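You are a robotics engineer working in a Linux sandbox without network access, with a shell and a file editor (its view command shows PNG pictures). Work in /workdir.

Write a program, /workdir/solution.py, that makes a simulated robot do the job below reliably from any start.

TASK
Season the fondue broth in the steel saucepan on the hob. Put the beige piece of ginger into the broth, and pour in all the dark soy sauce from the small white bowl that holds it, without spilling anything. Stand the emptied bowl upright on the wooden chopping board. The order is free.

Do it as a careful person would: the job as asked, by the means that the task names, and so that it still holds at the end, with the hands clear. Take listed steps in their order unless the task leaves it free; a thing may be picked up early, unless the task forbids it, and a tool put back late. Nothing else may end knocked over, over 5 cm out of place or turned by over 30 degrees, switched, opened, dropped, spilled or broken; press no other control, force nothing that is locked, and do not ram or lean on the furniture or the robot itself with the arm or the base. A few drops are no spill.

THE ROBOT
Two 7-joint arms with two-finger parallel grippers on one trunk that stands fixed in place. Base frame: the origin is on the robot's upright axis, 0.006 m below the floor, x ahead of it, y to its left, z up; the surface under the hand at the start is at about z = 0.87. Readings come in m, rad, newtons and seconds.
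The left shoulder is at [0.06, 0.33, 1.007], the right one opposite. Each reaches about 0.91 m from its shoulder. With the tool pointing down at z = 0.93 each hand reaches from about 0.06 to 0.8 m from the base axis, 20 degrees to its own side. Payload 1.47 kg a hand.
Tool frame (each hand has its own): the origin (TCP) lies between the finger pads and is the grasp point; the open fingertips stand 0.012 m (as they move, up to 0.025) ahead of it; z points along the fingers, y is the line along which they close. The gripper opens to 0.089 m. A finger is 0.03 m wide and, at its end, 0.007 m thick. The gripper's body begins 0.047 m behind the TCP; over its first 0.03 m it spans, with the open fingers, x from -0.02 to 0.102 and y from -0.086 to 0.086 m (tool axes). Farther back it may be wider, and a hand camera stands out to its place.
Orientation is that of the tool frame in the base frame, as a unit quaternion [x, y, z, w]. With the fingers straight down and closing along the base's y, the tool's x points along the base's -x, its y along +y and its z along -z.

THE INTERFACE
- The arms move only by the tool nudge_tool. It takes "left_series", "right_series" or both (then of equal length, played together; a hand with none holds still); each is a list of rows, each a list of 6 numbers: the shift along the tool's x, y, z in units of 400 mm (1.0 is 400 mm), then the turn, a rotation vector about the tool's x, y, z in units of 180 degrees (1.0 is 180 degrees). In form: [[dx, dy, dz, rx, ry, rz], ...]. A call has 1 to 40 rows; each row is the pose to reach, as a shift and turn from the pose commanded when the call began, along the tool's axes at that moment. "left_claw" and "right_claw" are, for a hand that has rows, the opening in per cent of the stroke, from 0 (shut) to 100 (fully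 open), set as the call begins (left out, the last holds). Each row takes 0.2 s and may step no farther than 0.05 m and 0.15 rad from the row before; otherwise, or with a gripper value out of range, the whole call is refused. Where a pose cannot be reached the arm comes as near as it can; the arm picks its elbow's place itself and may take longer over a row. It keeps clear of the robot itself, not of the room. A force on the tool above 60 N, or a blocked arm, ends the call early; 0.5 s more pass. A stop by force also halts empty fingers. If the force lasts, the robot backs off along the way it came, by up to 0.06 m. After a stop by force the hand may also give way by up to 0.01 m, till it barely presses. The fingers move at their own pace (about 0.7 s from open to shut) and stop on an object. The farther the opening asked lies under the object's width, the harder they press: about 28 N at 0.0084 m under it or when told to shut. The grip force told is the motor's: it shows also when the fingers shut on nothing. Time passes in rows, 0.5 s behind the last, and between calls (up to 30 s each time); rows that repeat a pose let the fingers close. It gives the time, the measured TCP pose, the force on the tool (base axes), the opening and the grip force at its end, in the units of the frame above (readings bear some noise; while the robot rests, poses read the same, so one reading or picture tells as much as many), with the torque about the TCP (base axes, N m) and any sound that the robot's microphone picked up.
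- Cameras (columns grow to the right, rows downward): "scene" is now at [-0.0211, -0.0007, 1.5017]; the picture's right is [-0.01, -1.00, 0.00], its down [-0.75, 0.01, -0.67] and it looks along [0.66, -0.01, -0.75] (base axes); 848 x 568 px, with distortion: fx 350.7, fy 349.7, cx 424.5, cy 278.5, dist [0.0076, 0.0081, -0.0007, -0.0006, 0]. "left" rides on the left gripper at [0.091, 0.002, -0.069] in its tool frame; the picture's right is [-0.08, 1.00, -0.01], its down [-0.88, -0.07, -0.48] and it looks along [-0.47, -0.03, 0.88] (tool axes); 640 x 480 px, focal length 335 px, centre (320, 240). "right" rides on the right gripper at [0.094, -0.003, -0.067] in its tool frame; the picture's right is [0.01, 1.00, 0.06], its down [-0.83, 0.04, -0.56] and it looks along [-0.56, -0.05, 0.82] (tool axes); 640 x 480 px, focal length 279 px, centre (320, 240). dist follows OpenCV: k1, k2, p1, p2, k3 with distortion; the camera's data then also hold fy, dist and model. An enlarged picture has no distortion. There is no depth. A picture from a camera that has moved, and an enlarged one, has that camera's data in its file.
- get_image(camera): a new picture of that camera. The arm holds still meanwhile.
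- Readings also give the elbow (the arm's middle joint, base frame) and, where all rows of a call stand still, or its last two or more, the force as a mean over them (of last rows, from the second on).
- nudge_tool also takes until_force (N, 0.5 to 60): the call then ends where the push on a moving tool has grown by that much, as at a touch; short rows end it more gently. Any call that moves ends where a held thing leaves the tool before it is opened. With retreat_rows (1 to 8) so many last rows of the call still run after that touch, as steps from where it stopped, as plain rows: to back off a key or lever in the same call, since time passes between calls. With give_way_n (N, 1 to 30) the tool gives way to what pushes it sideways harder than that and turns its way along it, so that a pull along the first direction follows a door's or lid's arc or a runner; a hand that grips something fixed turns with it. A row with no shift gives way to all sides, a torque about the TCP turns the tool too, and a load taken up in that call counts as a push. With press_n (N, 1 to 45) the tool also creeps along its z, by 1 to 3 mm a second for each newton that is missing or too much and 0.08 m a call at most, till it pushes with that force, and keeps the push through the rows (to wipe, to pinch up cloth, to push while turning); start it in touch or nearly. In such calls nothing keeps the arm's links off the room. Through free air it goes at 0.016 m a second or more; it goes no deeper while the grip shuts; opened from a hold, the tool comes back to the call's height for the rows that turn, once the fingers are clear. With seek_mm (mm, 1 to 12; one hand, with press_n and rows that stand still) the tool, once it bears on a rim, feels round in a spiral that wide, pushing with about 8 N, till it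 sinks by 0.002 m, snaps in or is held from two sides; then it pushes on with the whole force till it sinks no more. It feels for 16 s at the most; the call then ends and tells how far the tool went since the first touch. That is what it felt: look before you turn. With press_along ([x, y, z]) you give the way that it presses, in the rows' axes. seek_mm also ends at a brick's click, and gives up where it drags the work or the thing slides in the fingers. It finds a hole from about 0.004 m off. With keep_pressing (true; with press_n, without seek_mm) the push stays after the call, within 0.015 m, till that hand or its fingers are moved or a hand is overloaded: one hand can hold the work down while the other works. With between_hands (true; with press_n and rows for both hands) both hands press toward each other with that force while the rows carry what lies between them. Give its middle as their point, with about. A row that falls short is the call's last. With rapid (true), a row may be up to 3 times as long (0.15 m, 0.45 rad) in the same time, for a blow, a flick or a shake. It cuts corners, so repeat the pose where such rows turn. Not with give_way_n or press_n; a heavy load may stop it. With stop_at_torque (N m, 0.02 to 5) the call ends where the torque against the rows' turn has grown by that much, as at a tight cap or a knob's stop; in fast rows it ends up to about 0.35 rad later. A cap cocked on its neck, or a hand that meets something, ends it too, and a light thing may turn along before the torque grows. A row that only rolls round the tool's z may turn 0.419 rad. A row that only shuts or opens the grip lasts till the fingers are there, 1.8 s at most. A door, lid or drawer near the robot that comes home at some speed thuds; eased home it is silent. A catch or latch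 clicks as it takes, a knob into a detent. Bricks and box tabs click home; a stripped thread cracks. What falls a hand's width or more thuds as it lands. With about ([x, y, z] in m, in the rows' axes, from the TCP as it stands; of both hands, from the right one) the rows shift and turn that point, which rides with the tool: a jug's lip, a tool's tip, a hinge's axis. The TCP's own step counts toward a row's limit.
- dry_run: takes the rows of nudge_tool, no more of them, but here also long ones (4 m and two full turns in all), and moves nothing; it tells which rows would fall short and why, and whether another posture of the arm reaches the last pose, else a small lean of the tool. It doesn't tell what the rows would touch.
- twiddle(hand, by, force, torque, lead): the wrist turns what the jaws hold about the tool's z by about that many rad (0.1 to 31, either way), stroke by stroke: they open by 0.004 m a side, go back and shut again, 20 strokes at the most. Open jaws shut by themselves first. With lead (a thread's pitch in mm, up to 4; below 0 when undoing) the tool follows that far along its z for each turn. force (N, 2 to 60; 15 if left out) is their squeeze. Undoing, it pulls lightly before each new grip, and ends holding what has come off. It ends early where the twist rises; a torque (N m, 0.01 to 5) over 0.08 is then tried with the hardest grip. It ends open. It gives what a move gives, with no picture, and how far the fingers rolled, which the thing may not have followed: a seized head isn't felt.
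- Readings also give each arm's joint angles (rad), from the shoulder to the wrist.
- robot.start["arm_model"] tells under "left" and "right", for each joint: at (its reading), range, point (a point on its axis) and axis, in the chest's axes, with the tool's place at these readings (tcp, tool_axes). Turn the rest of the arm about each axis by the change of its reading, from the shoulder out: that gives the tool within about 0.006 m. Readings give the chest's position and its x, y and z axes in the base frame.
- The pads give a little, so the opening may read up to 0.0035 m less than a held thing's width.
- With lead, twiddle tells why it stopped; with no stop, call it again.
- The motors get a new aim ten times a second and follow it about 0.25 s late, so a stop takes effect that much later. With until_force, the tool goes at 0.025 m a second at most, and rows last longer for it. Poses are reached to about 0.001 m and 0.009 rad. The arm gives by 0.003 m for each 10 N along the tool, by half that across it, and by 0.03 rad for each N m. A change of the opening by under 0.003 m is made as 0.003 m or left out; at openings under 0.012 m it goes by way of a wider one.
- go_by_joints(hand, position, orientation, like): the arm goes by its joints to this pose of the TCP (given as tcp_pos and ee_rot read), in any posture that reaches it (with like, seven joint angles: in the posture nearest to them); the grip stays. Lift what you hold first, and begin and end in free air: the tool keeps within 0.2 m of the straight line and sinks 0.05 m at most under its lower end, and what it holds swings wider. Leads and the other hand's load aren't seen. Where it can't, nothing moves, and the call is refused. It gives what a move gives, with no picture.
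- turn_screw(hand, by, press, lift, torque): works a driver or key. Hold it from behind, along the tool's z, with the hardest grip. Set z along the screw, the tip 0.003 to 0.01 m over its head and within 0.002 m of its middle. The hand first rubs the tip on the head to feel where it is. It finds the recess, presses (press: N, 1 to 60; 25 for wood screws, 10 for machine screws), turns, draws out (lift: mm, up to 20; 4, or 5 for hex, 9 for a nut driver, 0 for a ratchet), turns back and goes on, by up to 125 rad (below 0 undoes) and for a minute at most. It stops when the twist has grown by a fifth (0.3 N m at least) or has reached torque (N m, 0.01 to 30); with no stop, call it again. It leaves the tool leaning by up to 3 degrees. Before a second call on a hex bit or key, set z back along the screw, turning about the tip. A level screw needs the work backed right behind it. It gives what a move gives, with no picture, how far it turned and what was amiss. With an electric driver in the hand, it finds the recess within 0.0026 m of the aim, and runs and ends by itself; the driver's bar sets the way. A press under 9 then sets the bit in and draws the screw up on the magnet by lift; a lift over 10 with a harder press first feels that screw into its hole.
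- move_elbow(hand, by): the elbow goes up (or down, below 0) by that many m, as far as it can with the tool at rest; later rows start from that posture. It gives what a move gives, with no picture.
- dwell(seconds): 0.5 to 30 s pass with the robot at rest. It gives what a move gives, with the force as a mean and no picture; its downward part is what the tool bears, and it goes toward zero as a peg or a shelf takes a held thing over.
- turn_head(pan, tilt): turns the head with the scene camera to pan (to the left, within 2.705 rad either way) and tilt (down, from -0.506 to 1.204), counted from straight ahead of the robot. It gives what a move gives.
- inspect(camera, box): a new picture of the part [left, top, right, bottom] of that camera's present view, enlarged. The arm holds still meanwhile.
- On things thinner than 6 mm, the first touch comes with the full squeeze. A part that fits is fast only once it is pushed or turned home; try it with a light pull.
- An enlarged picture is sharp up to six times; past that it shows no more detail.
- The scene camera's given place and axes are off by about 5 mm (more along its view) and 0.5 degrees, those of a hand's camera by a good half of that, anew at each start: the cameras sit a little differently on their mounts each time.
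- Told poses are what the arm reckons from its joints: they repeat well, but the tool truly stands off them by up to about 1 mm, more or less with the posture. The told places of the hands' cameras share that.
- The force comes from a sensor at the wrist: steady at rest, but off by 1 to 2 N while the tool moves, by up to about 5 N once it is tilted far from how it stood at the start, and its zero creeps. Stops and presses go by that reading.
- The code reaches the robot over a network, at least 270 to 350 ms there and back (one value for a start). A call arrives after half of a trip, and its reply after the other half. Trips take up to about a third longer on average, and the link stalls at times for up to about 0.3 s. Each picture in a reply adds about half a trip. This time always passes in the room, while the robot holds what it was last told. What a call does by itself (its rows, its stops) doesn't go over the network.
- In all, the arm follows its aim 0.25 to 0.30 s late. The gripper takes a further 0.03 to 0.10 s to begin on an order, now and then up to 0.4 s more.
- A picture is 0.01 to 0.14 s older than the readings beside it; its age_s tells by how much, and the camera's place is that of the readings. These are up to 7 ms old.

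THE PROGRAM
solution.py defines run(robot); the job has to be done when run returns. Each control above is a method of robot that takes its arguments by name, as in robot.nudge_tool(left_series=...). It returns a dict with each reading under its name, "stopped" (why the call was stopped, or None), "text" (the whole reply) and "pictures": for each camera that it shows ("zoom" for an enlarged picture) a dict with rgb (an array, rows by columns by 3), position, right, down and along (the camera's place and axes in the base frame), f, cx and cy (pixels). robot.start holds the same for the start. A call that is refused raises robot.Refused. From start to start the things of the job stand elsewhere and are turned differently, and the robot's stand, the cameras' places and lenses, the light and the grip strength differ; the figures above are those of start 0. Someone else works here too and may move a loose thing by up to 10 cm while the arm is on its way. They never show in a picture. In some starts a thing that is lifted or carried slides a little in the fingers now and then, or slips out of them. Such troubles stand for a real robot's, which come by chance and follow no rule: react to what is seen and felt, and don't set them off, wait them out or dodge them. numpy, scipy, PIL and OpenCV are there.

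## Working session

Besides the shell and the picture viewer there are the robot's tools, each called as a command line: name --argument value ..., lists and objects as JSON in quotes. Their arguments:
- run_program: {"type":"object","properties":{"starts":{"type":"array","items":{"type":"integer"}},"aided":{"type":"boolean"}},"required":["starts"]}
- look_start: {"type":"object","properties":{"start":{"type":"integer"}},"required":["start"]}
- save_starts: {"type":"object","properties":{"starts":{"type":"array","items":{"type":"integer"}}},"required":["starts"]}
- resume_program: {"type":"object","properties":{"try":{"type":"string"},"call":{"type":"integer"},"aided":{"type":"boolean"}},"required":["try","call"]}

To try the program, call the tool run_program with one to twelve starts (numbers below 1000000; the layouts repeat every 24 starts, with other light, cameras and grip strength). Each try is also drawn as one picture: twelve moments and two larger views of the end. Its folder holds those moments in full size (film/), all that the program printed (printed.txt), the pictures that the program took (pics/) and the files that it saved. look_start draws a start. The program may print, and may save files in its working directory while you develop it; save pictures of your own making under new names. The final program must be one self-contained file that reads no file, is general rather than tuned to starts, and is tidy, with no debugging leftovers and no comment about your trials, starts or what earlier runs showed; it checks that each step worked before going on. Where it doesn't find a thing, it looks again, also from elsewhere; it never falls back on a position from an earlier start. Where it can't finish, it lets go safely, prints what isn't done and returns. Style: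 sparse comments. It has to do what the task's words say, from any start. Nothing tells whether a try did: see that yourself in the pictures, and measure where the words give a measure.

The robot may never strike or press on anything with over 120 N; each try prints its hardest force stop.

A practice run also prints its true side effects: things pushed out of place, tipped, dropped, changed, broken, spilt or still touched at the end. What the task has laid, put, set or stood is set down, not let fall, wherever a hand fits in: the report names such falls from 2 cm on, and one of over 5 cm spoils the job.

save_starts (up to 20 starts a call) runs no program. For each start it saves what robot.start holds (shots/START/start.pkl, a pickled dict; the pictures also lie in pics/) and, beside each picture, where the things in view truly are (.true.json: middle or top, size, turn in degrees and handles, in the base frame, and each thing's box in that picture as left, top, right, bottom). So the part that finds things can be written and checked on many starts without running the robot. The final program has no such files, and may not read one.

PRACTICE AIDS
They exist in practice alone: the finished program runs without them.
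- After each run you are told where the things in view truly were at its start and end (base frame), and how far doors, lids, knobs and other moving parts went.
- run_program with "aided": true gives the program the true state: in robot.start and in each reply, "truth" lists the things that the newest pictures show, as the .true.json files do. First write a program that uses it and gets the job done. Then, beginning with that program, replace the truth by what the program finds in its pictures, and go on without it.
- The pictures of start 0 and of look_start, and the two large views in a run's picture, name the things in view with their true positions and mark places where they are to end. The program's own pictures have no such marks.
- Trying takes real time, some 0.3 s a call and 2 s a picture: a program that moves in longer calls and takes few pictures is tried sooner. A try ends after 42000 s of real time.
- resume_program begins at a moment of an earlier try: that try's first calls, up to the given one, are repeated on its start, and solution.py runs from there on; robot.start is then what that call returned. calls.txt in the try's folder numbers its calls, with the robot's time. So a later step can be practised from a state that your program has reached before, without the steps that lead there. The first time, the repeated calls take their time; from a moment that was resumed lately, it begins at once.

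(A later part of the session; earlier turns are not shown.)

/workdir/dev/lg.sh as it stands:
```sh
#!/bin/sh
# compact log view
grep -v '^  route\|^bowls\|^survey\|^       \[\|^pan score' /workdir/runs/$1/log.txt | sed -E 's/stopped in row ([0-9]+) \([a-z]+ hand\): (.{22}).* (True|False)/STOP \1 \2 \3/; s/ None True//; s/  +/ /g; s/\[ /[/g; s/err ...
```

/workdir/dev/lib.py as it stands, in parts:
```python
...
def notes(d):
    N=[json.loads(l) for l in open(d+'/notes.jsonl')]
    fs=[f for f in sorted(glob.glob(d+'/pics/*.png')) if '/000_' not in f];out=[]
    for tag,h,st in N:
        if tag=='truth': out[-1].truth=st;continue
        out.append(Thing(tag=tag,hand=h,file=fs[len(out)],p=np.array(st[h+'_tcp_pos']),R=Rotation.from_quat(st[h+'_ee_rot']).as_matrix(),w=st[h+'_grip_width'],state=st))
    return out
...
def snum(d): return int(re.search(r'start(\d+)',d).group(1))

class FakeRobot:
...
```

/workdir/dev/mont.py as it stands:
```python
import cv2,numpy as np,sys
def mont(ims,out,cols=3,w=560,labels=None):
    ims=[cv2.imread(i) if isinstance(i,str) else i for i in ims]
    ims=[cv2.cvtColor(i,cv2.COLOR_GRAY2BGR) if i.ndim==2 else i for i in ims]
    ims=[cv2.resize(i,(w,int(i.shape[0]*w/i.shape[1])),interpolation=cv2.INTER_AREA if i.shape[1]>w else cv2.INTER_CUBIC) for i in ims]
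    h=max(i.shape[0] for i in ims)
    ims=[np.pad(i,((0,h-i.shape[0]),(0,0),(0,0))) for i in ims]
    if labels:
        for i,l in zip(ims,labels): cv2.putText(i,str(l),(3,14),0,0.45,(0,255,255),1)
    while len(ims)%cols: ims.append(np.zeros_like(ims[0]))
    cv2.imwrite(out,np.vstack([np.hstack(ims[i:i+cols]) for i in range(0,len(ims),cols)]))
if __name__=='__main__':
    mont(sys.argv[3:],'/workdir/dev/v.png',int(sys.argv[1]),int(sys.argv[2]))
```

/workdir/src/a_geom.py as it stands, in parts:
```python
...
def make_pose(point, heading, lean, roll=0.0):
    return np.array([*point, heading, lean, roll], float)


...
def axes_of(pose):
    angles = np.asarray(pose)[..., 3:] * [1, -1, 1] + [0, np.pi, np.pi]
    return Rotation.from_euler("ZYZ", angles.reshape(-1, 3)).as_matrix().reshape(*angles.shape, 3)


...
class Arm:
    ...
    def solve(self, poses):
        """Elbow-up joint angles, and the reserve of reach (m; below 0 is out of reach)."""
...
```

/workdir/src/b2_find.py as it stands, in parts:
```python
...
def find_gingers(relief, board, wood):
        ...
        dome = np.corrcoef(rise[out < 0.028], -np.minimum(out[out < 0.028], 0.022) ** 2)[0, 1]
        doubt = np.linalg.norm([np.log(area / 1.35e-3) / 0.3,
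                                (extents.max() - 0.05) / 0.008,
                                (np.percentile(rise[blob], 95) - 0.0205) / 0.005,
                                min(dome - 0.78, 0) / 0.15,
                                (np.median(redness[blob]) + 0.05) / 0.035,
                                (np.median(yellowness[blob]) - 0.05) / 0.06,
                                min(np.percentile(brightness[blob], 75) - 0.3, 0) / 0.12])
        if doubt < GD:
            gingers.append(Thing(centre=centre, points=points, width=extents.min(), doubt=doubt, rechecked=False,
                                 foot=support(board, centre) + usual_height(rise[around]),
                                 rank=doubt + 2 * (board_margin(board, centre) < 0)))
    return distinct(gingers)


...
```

```bash
cd /workdir && sed -i 's/doubt < GD/doubt < 4/' src/b2_find.py && cd dev && cat > t20.py <<'EOF'
from lib import *
np.set_printoptions(precision=2)
def pose_of(n):
    z=n.R[:,2];lean=np.arccos(-z[2]);h=np.arctan2(z[1],z[0]) if lean>0.03 else np.arctan2(n.R[1,0],n.R[0,0])
    R0=axes_of(make_pose(n.p,h,lean));roll=Rotation.from_matrix(R0.T@n.R).as_rotvec()[2]
    return make_pose(n.p,h,lean,roll)
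if __name__=='__main__':
  for d in sys.argv[1:]:
    N=notes('../runs/'+d);J=Job(FakeRobot(snum(d)));print(d,J.hands[0].arm.low,J.hands[0].arm.high)
    for i,n in enumerate(N):
        if 2<i<16 and i!=7 or i>44: continue
        h=J.hands[n.hand=='right'];p=pose_of(n)
        print(i,n.hand[0],p,np.array(n.state[n.hand+'_joint angles']),h.arm.solve(p[None])[0][0])
EOF
python t20.py 009_start50 009_start71
```

```text
009_start50 [-3.05 -2.02 -3.05 -0.05 -3.05 -1.66 -3.05] [3.05 2.06 3.05 3.16 3.05 3.11 3.05]
0 l [ 0.24  0.24  1.33 -0.07  0.05 -0.07] [ 0.3  -0.52  0.07  1.36  0.02  2.24  0.38] [ 0.48 -0.52  0.    1.36 -0.02  2.24  0.47]
1 l [0.29 0.2  1.33 0.17 0.05 0.17] [ 0.29 -0.34  0.15  1.25  0.03  2.19  0.45] [ 0.55 -0.34  0.01  1.25 -0.04  2.19  0.54]
2 l [ 0.34  0.25  1.33 -0.12  0.05 -0.12] [ 0.26 -0.27  0.03  1.2   0.    2.16  0.29] [ 0.3  -0.27  0.    1.2  -0.01  2.17  0.3 ]
7 l [ 0.63  0.2   1.3  -0.    0.58  0.  ] [ 0.27  0.11  0.02  1.19 -0.16  1.29  0.28] [ 0.35  0.11 -0.08  1.19 -0.15  1.28  0.27]
16 r [ 0.68 -0.16  0.99  0.23  0.47  0.  ] [ 0.31  0.28 -0.04  1.8  -0.01  0.59  0.06] [ 0.29  0.29 -0.02  1.8  -0.03  0.59  0.06]
17 r [ 0.69 -0.21  0.98  0.24  0.46  0.01] [ 0.22  0.29 -0.04  1.8   0.06  0.6  -0.08] [ 0.17  0.29  0.02  1.8   0.03  0.59 -0.06]
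18 r [ 0.64 -0.19  0.98  0.23  0.46 -0.01] [ 0.27  0.14 -0.03  2.    0.01  0.54 -0.01] [ 0.23  0.14  0.    2.    0.    0.54 -0.01]
19 r [ 0.74 -0.17  0.95  0.23  0.95  0.  ] [ 0.24  0.45 -0.    2.    0.02 -0.26 -0.01] [ 0.24  0.45 -0.    2.    0.   -0.26  0.  ]
20 r [ 0.74 -0.17  0.89  0.24  0.95 -0.  ] [ 0.23  0.59  0.01  2.    0.   -0.41 -0.01] [ 0.23  0.59  0.    2.   -0.   -0.4  -0.  ]
21 r [ 0.68 -0.15  0.98  0.23  0.46 -0.  ] [ 0.34  0.29 -0.06  1.8  -0.01  0.59  0.05] [ 0.3   0.29 -0.02  1.8  -0.03  0.59  0.06]
22 r [ 0.69 -0.2   0.98  0.24  0.46  0.  ] [ 0.24  0.29 -0.06  1.8   0.06  0.6  -0.09] [ 0.18  0.29  0.02  1.8   0.03  0.6  -0.06]
23 r [ 0.64 -0.19  0.98  0.23  0.47 -0.01] [ 0.29  0.14 -0.05  2.    0.01  0.54 -0.01] [ 0.24  0.14 -0.    2.   -0.    0.54 -0.  ]
24 r [ 0.74 -0.17  0.95  0.24  0.94 -0.  ] [ 0.21  0.47  0.04  1.99  0.07 -0.26 -0.08] [ 0.23  0.47  0.01  1.99 -0.01 -0.25  0.  ]
25 r [ 0.74 -0.16  0.89  0.24  0.96  0.01] [ 0.2   0.6   0.06  1.99  0.06 -0.4  -0.07] [ 0.23  0.6   0.01  1.99 -0.01 -0.4   0.  ]
26 r [ 0.56  0.03  0.99  0.59  0.95 -0.  ] [ 0.67  0.15  0.    2.31  0.24 -0.28 -0.19] [ 0.79  0.15 -0.15  2.32  0.11 -0.28 -0.06]
27 r [0.56 0.02 0.99 0.6  0.95 0.01] [ 0.66  0.13  0.    2.33  0.18 -0.27 -0.13] [ 0.75  0.13 -0.11  2.33  0.08 -0.27 -0.04]
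28 r [ 0.59 -0.19  0.97  0.21  0.95  0.  ] [ 0.58  0.01 -0.24  2.56  0.26 -0.39 -0.17] [ 0.49  0.01 -0.15  2.55  0.27 -0.39 -0.17]
29 r [ 0.6  -0.24  0.97  0.22  0.95  0.  ] [ 0.42  0.01 -0.35  2.55 -0.33 -0.39  0.22] [-0.1   0.01  0.18  2.55 -0.31 -0.39  0.21]
30 r [ 0.55 -0.22  0.97  0.21  0.95 -0.01] [ 0.44 -0.13 -0.18  2.72  0.15 -0.4  -0.14] [ 0.24 -0.13 -0.01  2.72  0.05 -0.4  -0.04]
31 r [ 0.66 -0.18  0.98  0.21  0.46  0.01] [-0.24  0.91  1.2   1.1   2.08 -1.2  -2.56] [ 0.26  0.19 -0.02  1.94 -0.02  0.56  0.06]
32 r [ 0.67 -0.23  0.98  0.2   0.46 -0.  ] [-0.34  0.92  1.22  1.08  2.09 -1.2  -2.67] [ 0.14  0.19  0.02  1.93  0.03  0.56 -0.07]
33 r [ 0.62 -0.22  0.98  0.21  0.46  0.01] [-0.5   0.75  1.28  1.45  2.15 -1.07 -2.49] [ 0.19  0.04  0.01  2.12  0.01  0.51 -0.01]
34 r [ 0.59 -0.21  0.98  0.17  0.46 -0.01] [-0.58  0.65  1.32  1.61  2.19 -1.02 -2.4 ] [ 0.27 -0.05 -0.03  2.23 -0.05  0.5   0.09]
35 r [ 0.6  -0.26  0.98  0.17  0.46 -0.01] [-0.71  0.68  1.36  1.61  2.2  -1.02 -2.51] [ 0.1  -0.06  0.03  2.23  0.05  0.5  -0.09]
36 r [ 0.55 -0.24  0.98  0.17  0.46 -0.  ] [-0.85  0.53  1.46  1.81  2.29 -0.94 -2.43] [ 0.18 -0.2  -0.    2.38 -0.01  0.51  0.01]
009_start71 [-3.05 -2.02 -3.05 -0.05 -3.05 -1.66 -3.05] [3.05 2.06 3.05 3.16 3.05 3.11 3.05]
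0 l [0.24 0.25 1.33 0.04 0.05 0.04] [ 0.3  -0.52  0.06  1.35  0.01  2.25  0.36] [ 0.44 -0.51  0.    1.36 -0.03  2.26  0.43]
1 l [0.29 0.21 1.33 0.04 0.05 0.04] [ 0.3  -0.36  0.12  1.25  0.02  2.2   0.43] [ 0.51 -0.35  0.    1.26 -0.03  2.2   0.49]
2 l [ 0.34  0.26  1.33 -0.19  0.04 -0.19] [ 0.26 -0.26  0.    1.18 -0.    2.19  0.26] [ 0.27 -0.26  0.    1.18 -0.    2.18  0.26]
7 l [ 0.63  0.21  1.3  -0.01  0.57 -0.  ] [ 0.28  0.11 -0.02  1.17 -0.14  1.31  0.25] [ 0.32  0.11 -0.07  1.17 -0.13  1.31  0.25]
16 r [ 0.71 -0.14  1.    0.24  0.62  0.  ] [ 0.33  0.3  -0.04  1.83 -0.04  0.4   0.08] [ 0.33  0.3  -0.05  1.83 -0.04  0.4   0.08]
17 r [ 0.72 -0.19  1.    0.25  0.62  0.01] [ 0.21  0.3  -0.01  1.83  0.06  0.4  -0.08] [ 0.18  0.3   0.04  1.83  0.03  0.4  -0.06]
18 r [ 0.67 -0.17  1.    0.23  0.62 -0.01] [ 0.28  0.15 -0.03  2.02 -0.02  0.35  0.03] [ 0.28  0.15 -0.03  2.02 -0.03  0.35  0.03]
19 r [ 0.74 -0.16  0.97  0.12  0.95  0.01] [ 0.64  0.46 -0.48  1.97 -0.26 -0.19  0.48] [ 0.64  0.45 -0.39  1.97  0.2  -0.19  0.05]
20 r [ 0.74 -0.16  0.91  0.12  0.94 -0.  ] [ 0.67  0.6  -0.51  1.98 -0.21 -0.32  0.5 ] [ 0.56  0.57 -0.3   1.98  0.2  -0.32  0.06]
21 r [ 0.7  -0.14  1.    0.25  0.62 -0.  ] [ 0.36  0.29 -0.08  1.84 -0.02  0.4   0.07] [ 0.33  0.29 -0.05  1.84 -0.04  0.39  0.08]
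22 r [ 0.71 -0.19  1.    0.25  0.62 -0.  ] [ 0.26  0.29 -0.04  1.84  0.08  0.39 -0.09] [ 0.18  0.29  0.03  1.85  0.03  0.39 -0.06]
23 r [ 0.66 -0.17  1.    0.24  0.62 -0.  ] [ 0.31  0.14 -0.06  2.04  0.01  0.34  0.01] [ 0.27  0.14 -0.01  2.04 -0.01  0.34  0.02]
24 r [ 0.74 -0.16  0.97  0.12  0.94  0.  ] [ 0.67  0.46 -0.49  1.97 -0.25 -0.18  0.48] [ 0.66  0.46 -0.41  1.97  0.2  -0.18  0.05]
25 r [ 0.74 -0.16  0.91  0.12  0.95  0.  ] [ 0.68  0.6  -0.52  1.98 -0.2  -0.33  0.5 ] [ 0.57  0.58 -0.29  1.98  0.21 -0.33  0.05]
26 r [ 0.7  -0.13  1.    0.24  0.62 -0.02] [ 0.38  0.29 -0.08  1.83 -0.04  0.4   0.08] [ 0.36  0.29 -0.06  1.84 -0.05  0.4   0.09]
27 r [ 0.71 -0.18  1.    0.26  0.61  0.  ] [ 0.26  0.29 -0.04  1.83  0.08  0.41 -0.1 ] [ 0.19  0.29  0.04  1.83  0.03  0.41 -0.06]
28 r [ 0.66 -0.17  1.    0.24  0.62 -0.  ] [ 0.32  0.15 -0.07  2.03 -0.    0.34  0.02] [ 0.28  0.15 -0.02  2.03 -0.02  0.34  0.03]
29 r [ 0.73 -0.15  0.97  0.13  0.95 -0.  ] [ 0.7   0.46 -0.52  1.99 -0.24 -0.2   0.47] [ 0.68  0.45 -0.41  1.99  0.21 -0.2   0.04]
30 r [ 0.73 -0.15  0.91  0.13  0.96  0.01] [ 0.7   0.6  -0.52  2.   -0.19 -0.35  0.49] [ 0.57  0.57 -0.28  2.    0.21 -0.35  0.04]
31 r [ 0.6   0.07  1.01  0.61  0.95 -0.01] [ 0.76  0.27 -0.17  2.06 -0.31 -0.14  0.33] [ 0.8   0.28 -0.15  2.07  0.07 -0.15 -0.02]
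32 r [ 0.6   0.08  1.01  0.62  0.95 -0.  ] [ 0.74  0.27 -0.16  2.05 -0.37 -0.14  0.38] [ 0.8   0.27 -0.15  2.06  0.07 -0.14 -0.01]
33 r [ 0.6  -0.16  1.    0.25  0.95 -0.  ] [ 2.15  0.05 -1.8   2.49  0.18 -0.29 -0.08] [ 0.57 -0.   -0.14  2.47  0.49 -0.3  -0.37]
34 r [ 0.61 -0.21  0.99  0.25  0.95 -0.  ] [ 2.33  0.01 -2.23  2.48 -0.44 -0.3   0.34] [ 0.02 -0.01  0.1   2.49 -0.37 -0.3   0.28]
35 r [ 0.56 -0.2   1.    0.24  0.95 -0.  ] [ 2.48  0.21 -2.42  2.6  -0.74 -0.35  0.72] [ 0.29 -0.16  0.01  2.66  0.16 -0.31 -0.12]
36 r [ 0.69 -0.14  1.    0.25  0.62  0.01] [ 2.98 -0.93 -1.94  1.05  1.96 -1.09 -2.52] [ 0.35  0.25 -0.05  1.89 -0.04  0.38  0.09]
37 r [ 0.7  -0.19  1.    0.25  0.62 -0.01] [ 2.87 -0.95 -1.88  1.05  1.97 -1.1  -2.63] [ 0.18  0.25  0.03  1.89  0.03  0.38 -0.06]
38 r [ 0.65 -0.17  1.    0.25  0.62  0.  ] [ 2.72 -0.76 -1.87  1.42  2.03 -0.98 -2.42] [ 0.27  0.11 -0.01  2.08 -0.01  0.33  0.02]
39 r [ 0.62 -0.2   1.    0.17  0.61 -0.01] [ 2.57 -0.61 -1.85  1.64  2.09 -0.9  -2.31] [ 0.32 -0.01 -0.1   2.22 -0.11  0.32  0.15]
40 r [ 0.63 -0.25  1.    0.18  0.62  0.01] [ 2.42 -0.63 -1.8   1.64  2.13 -0.87 -2.43] [ 0.07 -0.02  0.07  2.23  0.08  0.31 -0.1 ]
41 r [ 0.58 -0.24  1.    0.17  0.61 -0.  ] [ 2.27 -0.47 -1.68  1.85  2.21 -0.79 -2.35] [ 0.2  -0.16 -0.02  2.39 -0.03  0.3   0.04]
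```

```bash
cd /workdir && ls runs/009_start58 runs/010_start50 && cat runs/010_start50/printed.txt | cut -c1-600 | head -30; cat old/exp1.py | tail -30; dev/lg.sh 009_start58 | sed -n '45,90p'
```

```text
runs/009_start58:
calls.txt
film
film.png
log.txt
notes.jsonl
pics
printed.txt
relief1.png
relief2.png
relief3.png
relief4.png
relief5.png
relief6.png
solution.py

runs/010_start50:
calls.txt
film
film.png
printed.txt
solution.py
start 223.4 [0.5809, -0.2328, 0.9831] [-0.52, 1.29, 1.887, 1.335, 1.765, -1.655, -3.06] ['right hand out of reach, approached as far as the arm can: row 9 (row 9: joint 6, 7 at its end (1 is at the shoulder); short by 0.009 m and 0.122 rad)', "right joints allow a turn about the tool's z of: [6.283, 0.0]"]
right hand would fall short: row 3, 4, 5, 6, 7, 8, 9, 10 (row 3: joint 6, 7 at its end (1 is at the shoulder); short by 0.021 m and 0.0 rad; another posture of the arm reaches the last pose)
rise 225.2 [0.5674, -0.232, 1.0226] [-0.532, 1.175, 1.864, 1.302, 1.876, -1.656, -3.065] ['right hand out of reach, approached as far as the arm can: row 3 (row 3: joint 6, 7 at its end (1 is at the shoulder); short by 0.021 m and 0.0 rad)', "right joints allow a turn about the tool's z of: [6.283, 0.0]"]
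joints 232.7 [0.3594, -0.2509, 1.3] [0.222, -0.628, 0.07, 1.74, -0.073, 1.627, 0.269] []

def run(robot):
    def show(tag, s):
        print(tag, s['time'], s['right_tcp_pos'], s['right_joint angles'], [l[:300] for l in s['text'].split('\n') if not l.startswith(('left', 'right_', 'chest', 'head', 'time'))])
    s = robot.start; show('start', s)
    R = Rotation.from_quat(s['right_ee_rot']).as_matrix()
    rows = [[*(np.array([-0.3, 0, 1]) * 0.02 * k @ R / 0.4), 0, 0, 0] for k in range(1, 11)]
    print(robot.dry_run(right_series=rows)['text'][:400])
    s = robot.nudge_tool(right_series=rows); show('rise', s)
    pose = make_pose([0.36, -0.25, 1.3], 0, 0.42)
    try:
        s = robot.go_by_joints(hand='right', position=pose[:3].tolist(), like=[0.3, -0.6, 0, 2.0, 0, 1.2, 0.3], orientation=Rotation.from_matrix(axes_of(pose)).as_quat().tolist()); show('joints', s)
    except robot.Refused as e:
        print('refused', e)
 R [0.474 -0.041 0.999 0.605 1.05 0. ] 6 e[0.2 -0.0 0.309] w 0.0652 [1.2, -0.5, -0.9] 155.9
spot [0.607 0.048 0.909] [0.607 0.058 0.909 0.617 1.05 0. ] 0.21471929733611078
 R [0.607 0.058 0.969 0.617 1.05 0. ] 13 e[-0.8 0.414 -0.349] w 0.0652 [1.4, -0.5, -0.7] 161.1
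 R [0.607 0.058 0.897 0.617 1.05 0. ] 22 e[0.9 -0.086 20.351] w 0.0652 [1.3, -0.5, 0.1] STOP 18 the force on the tool False 165.6
 R [0.608 0.058 0.917 0.617 1.05 0. ] 4 e[-0.8 -0.4 0.2] w 0.0888 [1.2, -0.5, -0.4] 167.2
 R [0.608 0.058 0.977 0.617 1.05 0. ] 7 e[0.1 0.1 0.2] w 0.0888 [1.4, -0.6, -0.7] 169.4
 R [0.562 0.059 1.005 0.616 0.544 0. ] 8 e[-0.4 -0.136 -0.173] w 0.0888 [0.8, -0.4, -0.5] 171.9
 R [0.591 0.019 1.005 0.616 0.544 0. ] 5 e[0.2 -0.036 -0.573] w 0.0888 [0.4, -0.2, -0.1] 174.4
 R [0.539 0.013 1.005 0.616 0.544 0. ] 5 e[0.0 0.377 0.127] w 0.0888 [0.8, -0.1, -0.5] 176.8
grasp left [0.757 0.24 0.91 0.049 0.2 0. ] 0.7456842044750145 0.24123854083210863 True
 R [0.34 -0.42 1.28 -0.3 0.42 0. ] 17 e[-1. -1.4 -1.1] w 0.0888 [0.4, -0.1, -0.4] 183.9
 L [0.717 0.272 1.002 -0.126 0.468 0. ] 16 e[-0.4 0.091 -0.958] w 0.0888 [-0.5, 0.0, 0.3] 188.0
 L [0.711 0.222 1.002 -0.126 0.468 0. ] 5 e[-0.3 -0.305 0.342] w 0.0888 [-0.3, 0.2, -0.3] 190.4
 L [0.669 0.253 1.002 -0.126 0.468 0. ] 5 e[0.6 0.543 -0.658] w 0.0888 [-0.3, -0.1, 0.1] 192.8
gingers [(array([0.758, 0.24 , 0.891]), 1.3306733928466172, 0.03498454649205651, 0.8752581484267293)]
grasp left [0.756 0.241 0.906 -0.129 0.2 0. ] 0.817370216541982 0.23871034476281158 True
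 L [0.756 0.241 0.956 -0.129 0.2 0. ] 7 e[-0.7 -0.483 -0.592] w 0.0721 [-0.2, -0.1, -0.1] 197.8
like 0.8201028829835684
 L [0.756 0.241 0.906 -0.129 0.2 0. ] 12 e[-0.2 -0.483 0.508] w 0.0721 [-0.6, 0.0, 0.1] 201.6
 L [0.756 0.241 0.906 -0.129 0.2 0. ] 4 e[0.5 -0.183 2.708] w 0.0476 [-1.0, -0.6, 3.7] 203.8
 L [0.756 0.241 0.956 -0.129 0.2 0. ] 8 e[-0.2 0.717 -2.492] w 0.0476 [-0.5, 0.4, -0.3] 206.3
 L [0.76 -0.157 1.023 -0.609 0.93 0. ] 26 e[-1.0 165.169 -2.848] w 0.0 [-0.5, 0.3, -0.4] STOP 17 the held thing left th False 210.7
TROUBLE the ginger slipped out
 L [0.758 0.008 1.02 -0.404 0.619 0. ] 4 e[0.4 -0.3 -0.3] w 0.0721 [-0.2, -0.1, -0.1] 212.5
 L [0.758 0.008 1.08 -0.404 0.619 0. ] 7 e[-0.8 0.5 0.7] w 0.0721 [0.0, 0.0, 0.2] 214.8
grasp left [0.756 0.241 0.906 -0.129 0.2 0. ] 0.817370216541982 0.23871034476281158 True
 L [0.715 0.27 1.002 -0.129 0.468 0. ] 11 e[0.1 0.235 -0.558] w 0.0888 [-0.3, -0.2, -0.1] 219.1
 L [0.709 0.221 1.002 -0.129 0.468 0. ] 5 e[0.3 -0.677 0.042] w 0.0888 [-0.2, 0.0, -0.4] 221.5
 L [0.668 0.251 1.002 -0.129 0.468 0. ] 5 e[0.0 0.162 -0.558] w 0.0888 [0.0, -0.3, -0.4] 223.8
gingers []
TROUBLE the ginger isn't where it was expected
 L [0.34 0.42 1.28 0.3 0.42 0. ] 15 e[-0.3 0.2 0.8] w 0.0888 [-0.2, -0.2, 0.0] 229.8
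 L [0.237 0.36 1.327 0. 0.05 0. ] 9 e[0.8 -1.445 -0.373] w 0.0888 [-0.1, -0.2, -0.1] 232.5
 L [0.287 0.315 1.327 0. 0.05 0. ] 5 e[-0.4 -0.145 -0.273] w 0.0888 [-0.5, 0.1, -0.3] 235.0
 L [0.337 0.36 1.327 0. 0.05 0. ] 5 e[0.0 0.555 -0.173] w 0.0888 [-0.2, -0.3, -0.2] 237.3
 L [0.415 0.315 1.304 0. 0.381 0. ] 6 e[-0.6 -0.545 0.979] w 0.0888 [-0.3, 0.1, 0.0] 239.7
 L [0.485 0.36 1.295 0. 0.58 0. ] 6 e[0.5 0.455 -0.739] w 0.0888 [-0.2, 0.0, 0.2] 242.2
 L [0.535 0.315 1.295 0. 0.58 0. ] 5 e[0.0 -0.745 0.661] w 0.0888 [-0.1, 0.2, 0.1] 244.8
 L [0.585 0.36 1.295 0. 0.58 0. ] 5 e[-0.5 1.155 0.061] w 0.0888 [-0.4, 0.0, -0.3] 247.2
 L [0.635 0.315 1.295 0. 0.58 0. ] 5 e[0.0 -1.245 -0.339] w 0.0888 [-0.1, 0.1, 0.0] 249.5
 L [0.34 0.42 1.28 0.3 0.42 0. ] 11 e[-0.1 1.4 0.6] w 0.0888 [0.2, -0.3, -0.1] 253.1
 R [0.241 -0.357 1.331 0. 0.05 0. ] 9 e[-0.0 0.5 0.622] w 0.0888 [0.2, -0.4, -0.7] 255.7
 R [0.291 -0.312 1.331 0. 0.05 0. ] 5 e[0.4 0.2 -0.378] w 0.0888 [0.4, 0.0, -0.6] 258.1
 R [0.341 -0.357 1.331 0. 0.05 0. ] 5 e[0.1 0.2 -0.078] w 0.0888 [0.3, -0.1, -0.7] 260.4
 R [0.418 -0.312 1.309 0. 0.381 0. ] 6 e[-0.7 0.2 0.488] w 0.0888 [0.7, 0.0, -0.4] 262.9
 R [0.487 -0.357 1.301 0. 0.58 0. ] 6 e[0.4 -0.5 -0.621] w 0.0888 [0.4, -0.3, -0.4] 265.4
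```

```bash
cd /workdir && dev/lg.sh 009_start70 | sed -n '19,62p'
```

```text
 R [0.635 -0.201 1.295 0. 0.58 0. ] 5 e[0.1 0.3 0.091] w 0.0889 [-0.6, 0.0, 0.1] 58.8
 R [0.34 -0.42 1.28 -0.3 0.42 0. ] 13 e[-1.5 0. -0.3] w 0.0889 [-0.5, 0.0, 0.1] 62.8
pan [0.627 0.004 0.955 0.091] 0.6977432944557883 [0.627 0.004 0.919 0.085]
grasp right [0.729 -0.252 0.911 -0.803 0.8 0. ] 0.12754875914366567 0.24749999999999997 True
 R [0.695 -0.227 1. 0.116 0.608 0. ] 16 e[0.2 -0.841 -1.541] w 0.0889 [-0.2, 0.2, 0.0] 87.6
 R [0.7 -0.277 1. 0.116 0.608 0. ] 5 e[0.3 0.224 0.259] w 0.0889 [-0.4, 0.0, -0.1] 90.1
 R [0.653 -0.257 1. 0.116 0.608 0. ] 5 e[-0.2 0.493 -0.141] w 0.0889 [-0.3, 0.1, -0.1] 92.7
grasp right [0.73 -0.252 0.91 -0.803 0.8 0. ] 0.1266621151127889 0.24749999999999997 True
 R [0.73 -0.252 0.97 -0.803 0.8 0. ] 13 e[0.2 -1.147 0.722] w 0.0889 [0.0, 0.5, 0.3] 100.7
check bowl [-0. -0.001 0.001] 0.8968753814697266
 R [0.73 -0.252 0.91 -0.803 0.8 0. ] 14 e[0.0 0.453 -0.878] w 0.0889 [-0.3, 0.3, -0.2] 105.3
check bowl [0. -0.002 0. ] 0.833569875577601
 R [0.73 -0.252 0.91 -0.803 0.8 0. ] 4 e[-0.2 -0.247 0.822] w 0.0648 [-0.2, 0.3, -0.3] 108.2
 R [0.73 -0.252 0.97 -0.803 0.8 0. ] 9 e[0.1 -0.047 -7.478] w 0.0581 [-0.5, 0.2, -0.1] STOP 8 the held thing left th True 110.3
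TROUBLE the bowl slipped out
 R [0.73 -0.252 0.962 -0.803 0.8 0. ] 4 e[0.2 0.1 0.1] w 0.0889 [-0.2, 0.1, 0.0] 112.0
 R [0.73 -0.252 1.022 -0.803 0.8 0. ] 7 e[-0.5 -0.5 0. ] w 0.0889 [-0.3, 0.4, -0.3] 114.3
grasp right [0.73 -0.252 0.91 -0.803 0.8 0. ] 0.1266621151127889 0.24749999999999997 True
 R [0.695 -0.227 1. 0.116 0.608 0. ] 12 e[0.9 0.419 -0.741] w 0.0889 [-0.2, 0.0, -0.2] 119.5
 R [0.701 -0.277 1. 0.116 0.608 0. ] 5 e[-0.0 -0.018 0.559] w 0.0889 [-0.2, 0.4, -0.1] 122.1
 R [0.653 -0.257 1. 0.116 0.608 0. ] 5 e[-0.0 0.264 -0.141] w 0.0889 [-0.3, 0.1, -0.2] 124.7
grasp right [0.748 -0.263 0.916 0.229 1.05 0. ] 0.3162388465023343 0.23500000000000001 True
 R [0.748 -0.263 0.976 0.229 1.05 0. ] 8 e[-0.2 -0.647 0.527] w 0.0889 [-0.1, 0.0, 0.2] 131.6
check bowl [0. 0. 0.002] 0.9038550059000651
 R [0.748 -0.263 0.916 0.229 1.05 0. ] 14 e[0.4 0.053 5.427] w 0.0889 [-0.1, -1.0, -0.1] STOP 14 the force on the tool True 136.1
TROUBLE stopped in row 14 (right hand): the force on the tool changed by as much as was asked; the commanded pose now lies on the row's line, as far along as the tool got
 R [0.748 -0.263 0.981 0.229 1.05 0. ] 7 e[0. -0.4 0.2] w 0.0889 [0.1, 0.1, -0.1] 138.4
grasp right [0.748 -0.263 0.916 0.097 0.65 0. ] 0.33117560397384144 0.31499999999999995 True
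 R [0.714 -0.237 1. 0.097 0.608 0. ] 8 e[0.2 0.668 0.559] w 0.0889 [0.3, -0.1, -0.1] 142.7
 R [0.718 -0.287 1. 0.097 0.608 0. ] 5 e[-0.2 0.231 -0.341] w 0.0889 [0.1, 0.3, -0.3] 145.3
 R [0.671 -0.267 1. 0.097 0.608 0. ] 5 e[0.3 -0.079 0.359] w 0.0889 [-0.1, 0.1, -0.2] 147.9
grasp right [0.748 -0.263 0.914 0.098 0.65 0. ] 0.6941382538970713 0.31499999999999995 True
 R [0.748 -0.263 0.974 0.098 0.65 0. ] 6 e[-0.4 0.103 -0.273] w 0.0889 [0.1, -0.1, 0.0] 154.1
check bowl [0. -0.001 0. ] 0.9052524566650391
 R [0.748 -0.263 0.914 0.098 0.65 0. ] 14 e[0.7 -0.697 1.427] w 0.0889 [0.6, -1.2, 1.4] 158.5
check bowl [0. -0.001 -0.002] 0.6962724526723226
 R [0.748 -0.263 0.914 0.098 0.65 0. ] 4 e[0.3 -0.697 3.827] w 0.0731 [-1.4, -1.8, 6.3] 160.8
 R [0.748 -0.263 0.974 0.098 0.65 0. ] 9 e[-0.6 0.403 -6.173] w 0.0689 [0.3, 0.1, -4.8] 163.5
 R [0.593 0.001 1.018 0.532 0.65 -0. ] 21 e[0.3 0.938 -1.959] w 0.0693 [0.6, -0.6, -2.5] 168.9
pan [0.628 0.003 0.953 0.091] 0.582388196672712 [0.628 0.003 0.923 0.085]
way 0.225 [0.594 0. 1.016 0.53 0.65 -0. ] [0.622 -0.003 1.047 0.53 1.213 2.672]
 R [0.594 0. 1.016 0.53 0.65 -0. ] 4 e[0.3 0.136 0.516] w 0.0693 [0.1, -0.1, -1.8] 171.5
 R [0.606 0.022 0.991 0.53 0.28 0.887] 16 e[-0.1 0.177 -0.418] w 0.064 [0.3, 0.2, -0.6] 175.7
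 R [0.631 0.025 0.991 0.53 0.352 1.91 ] 24 e[-0.5 0.245 -0.013] w 0.0633 [0.2, -0.2, -1.1] 181.5
```

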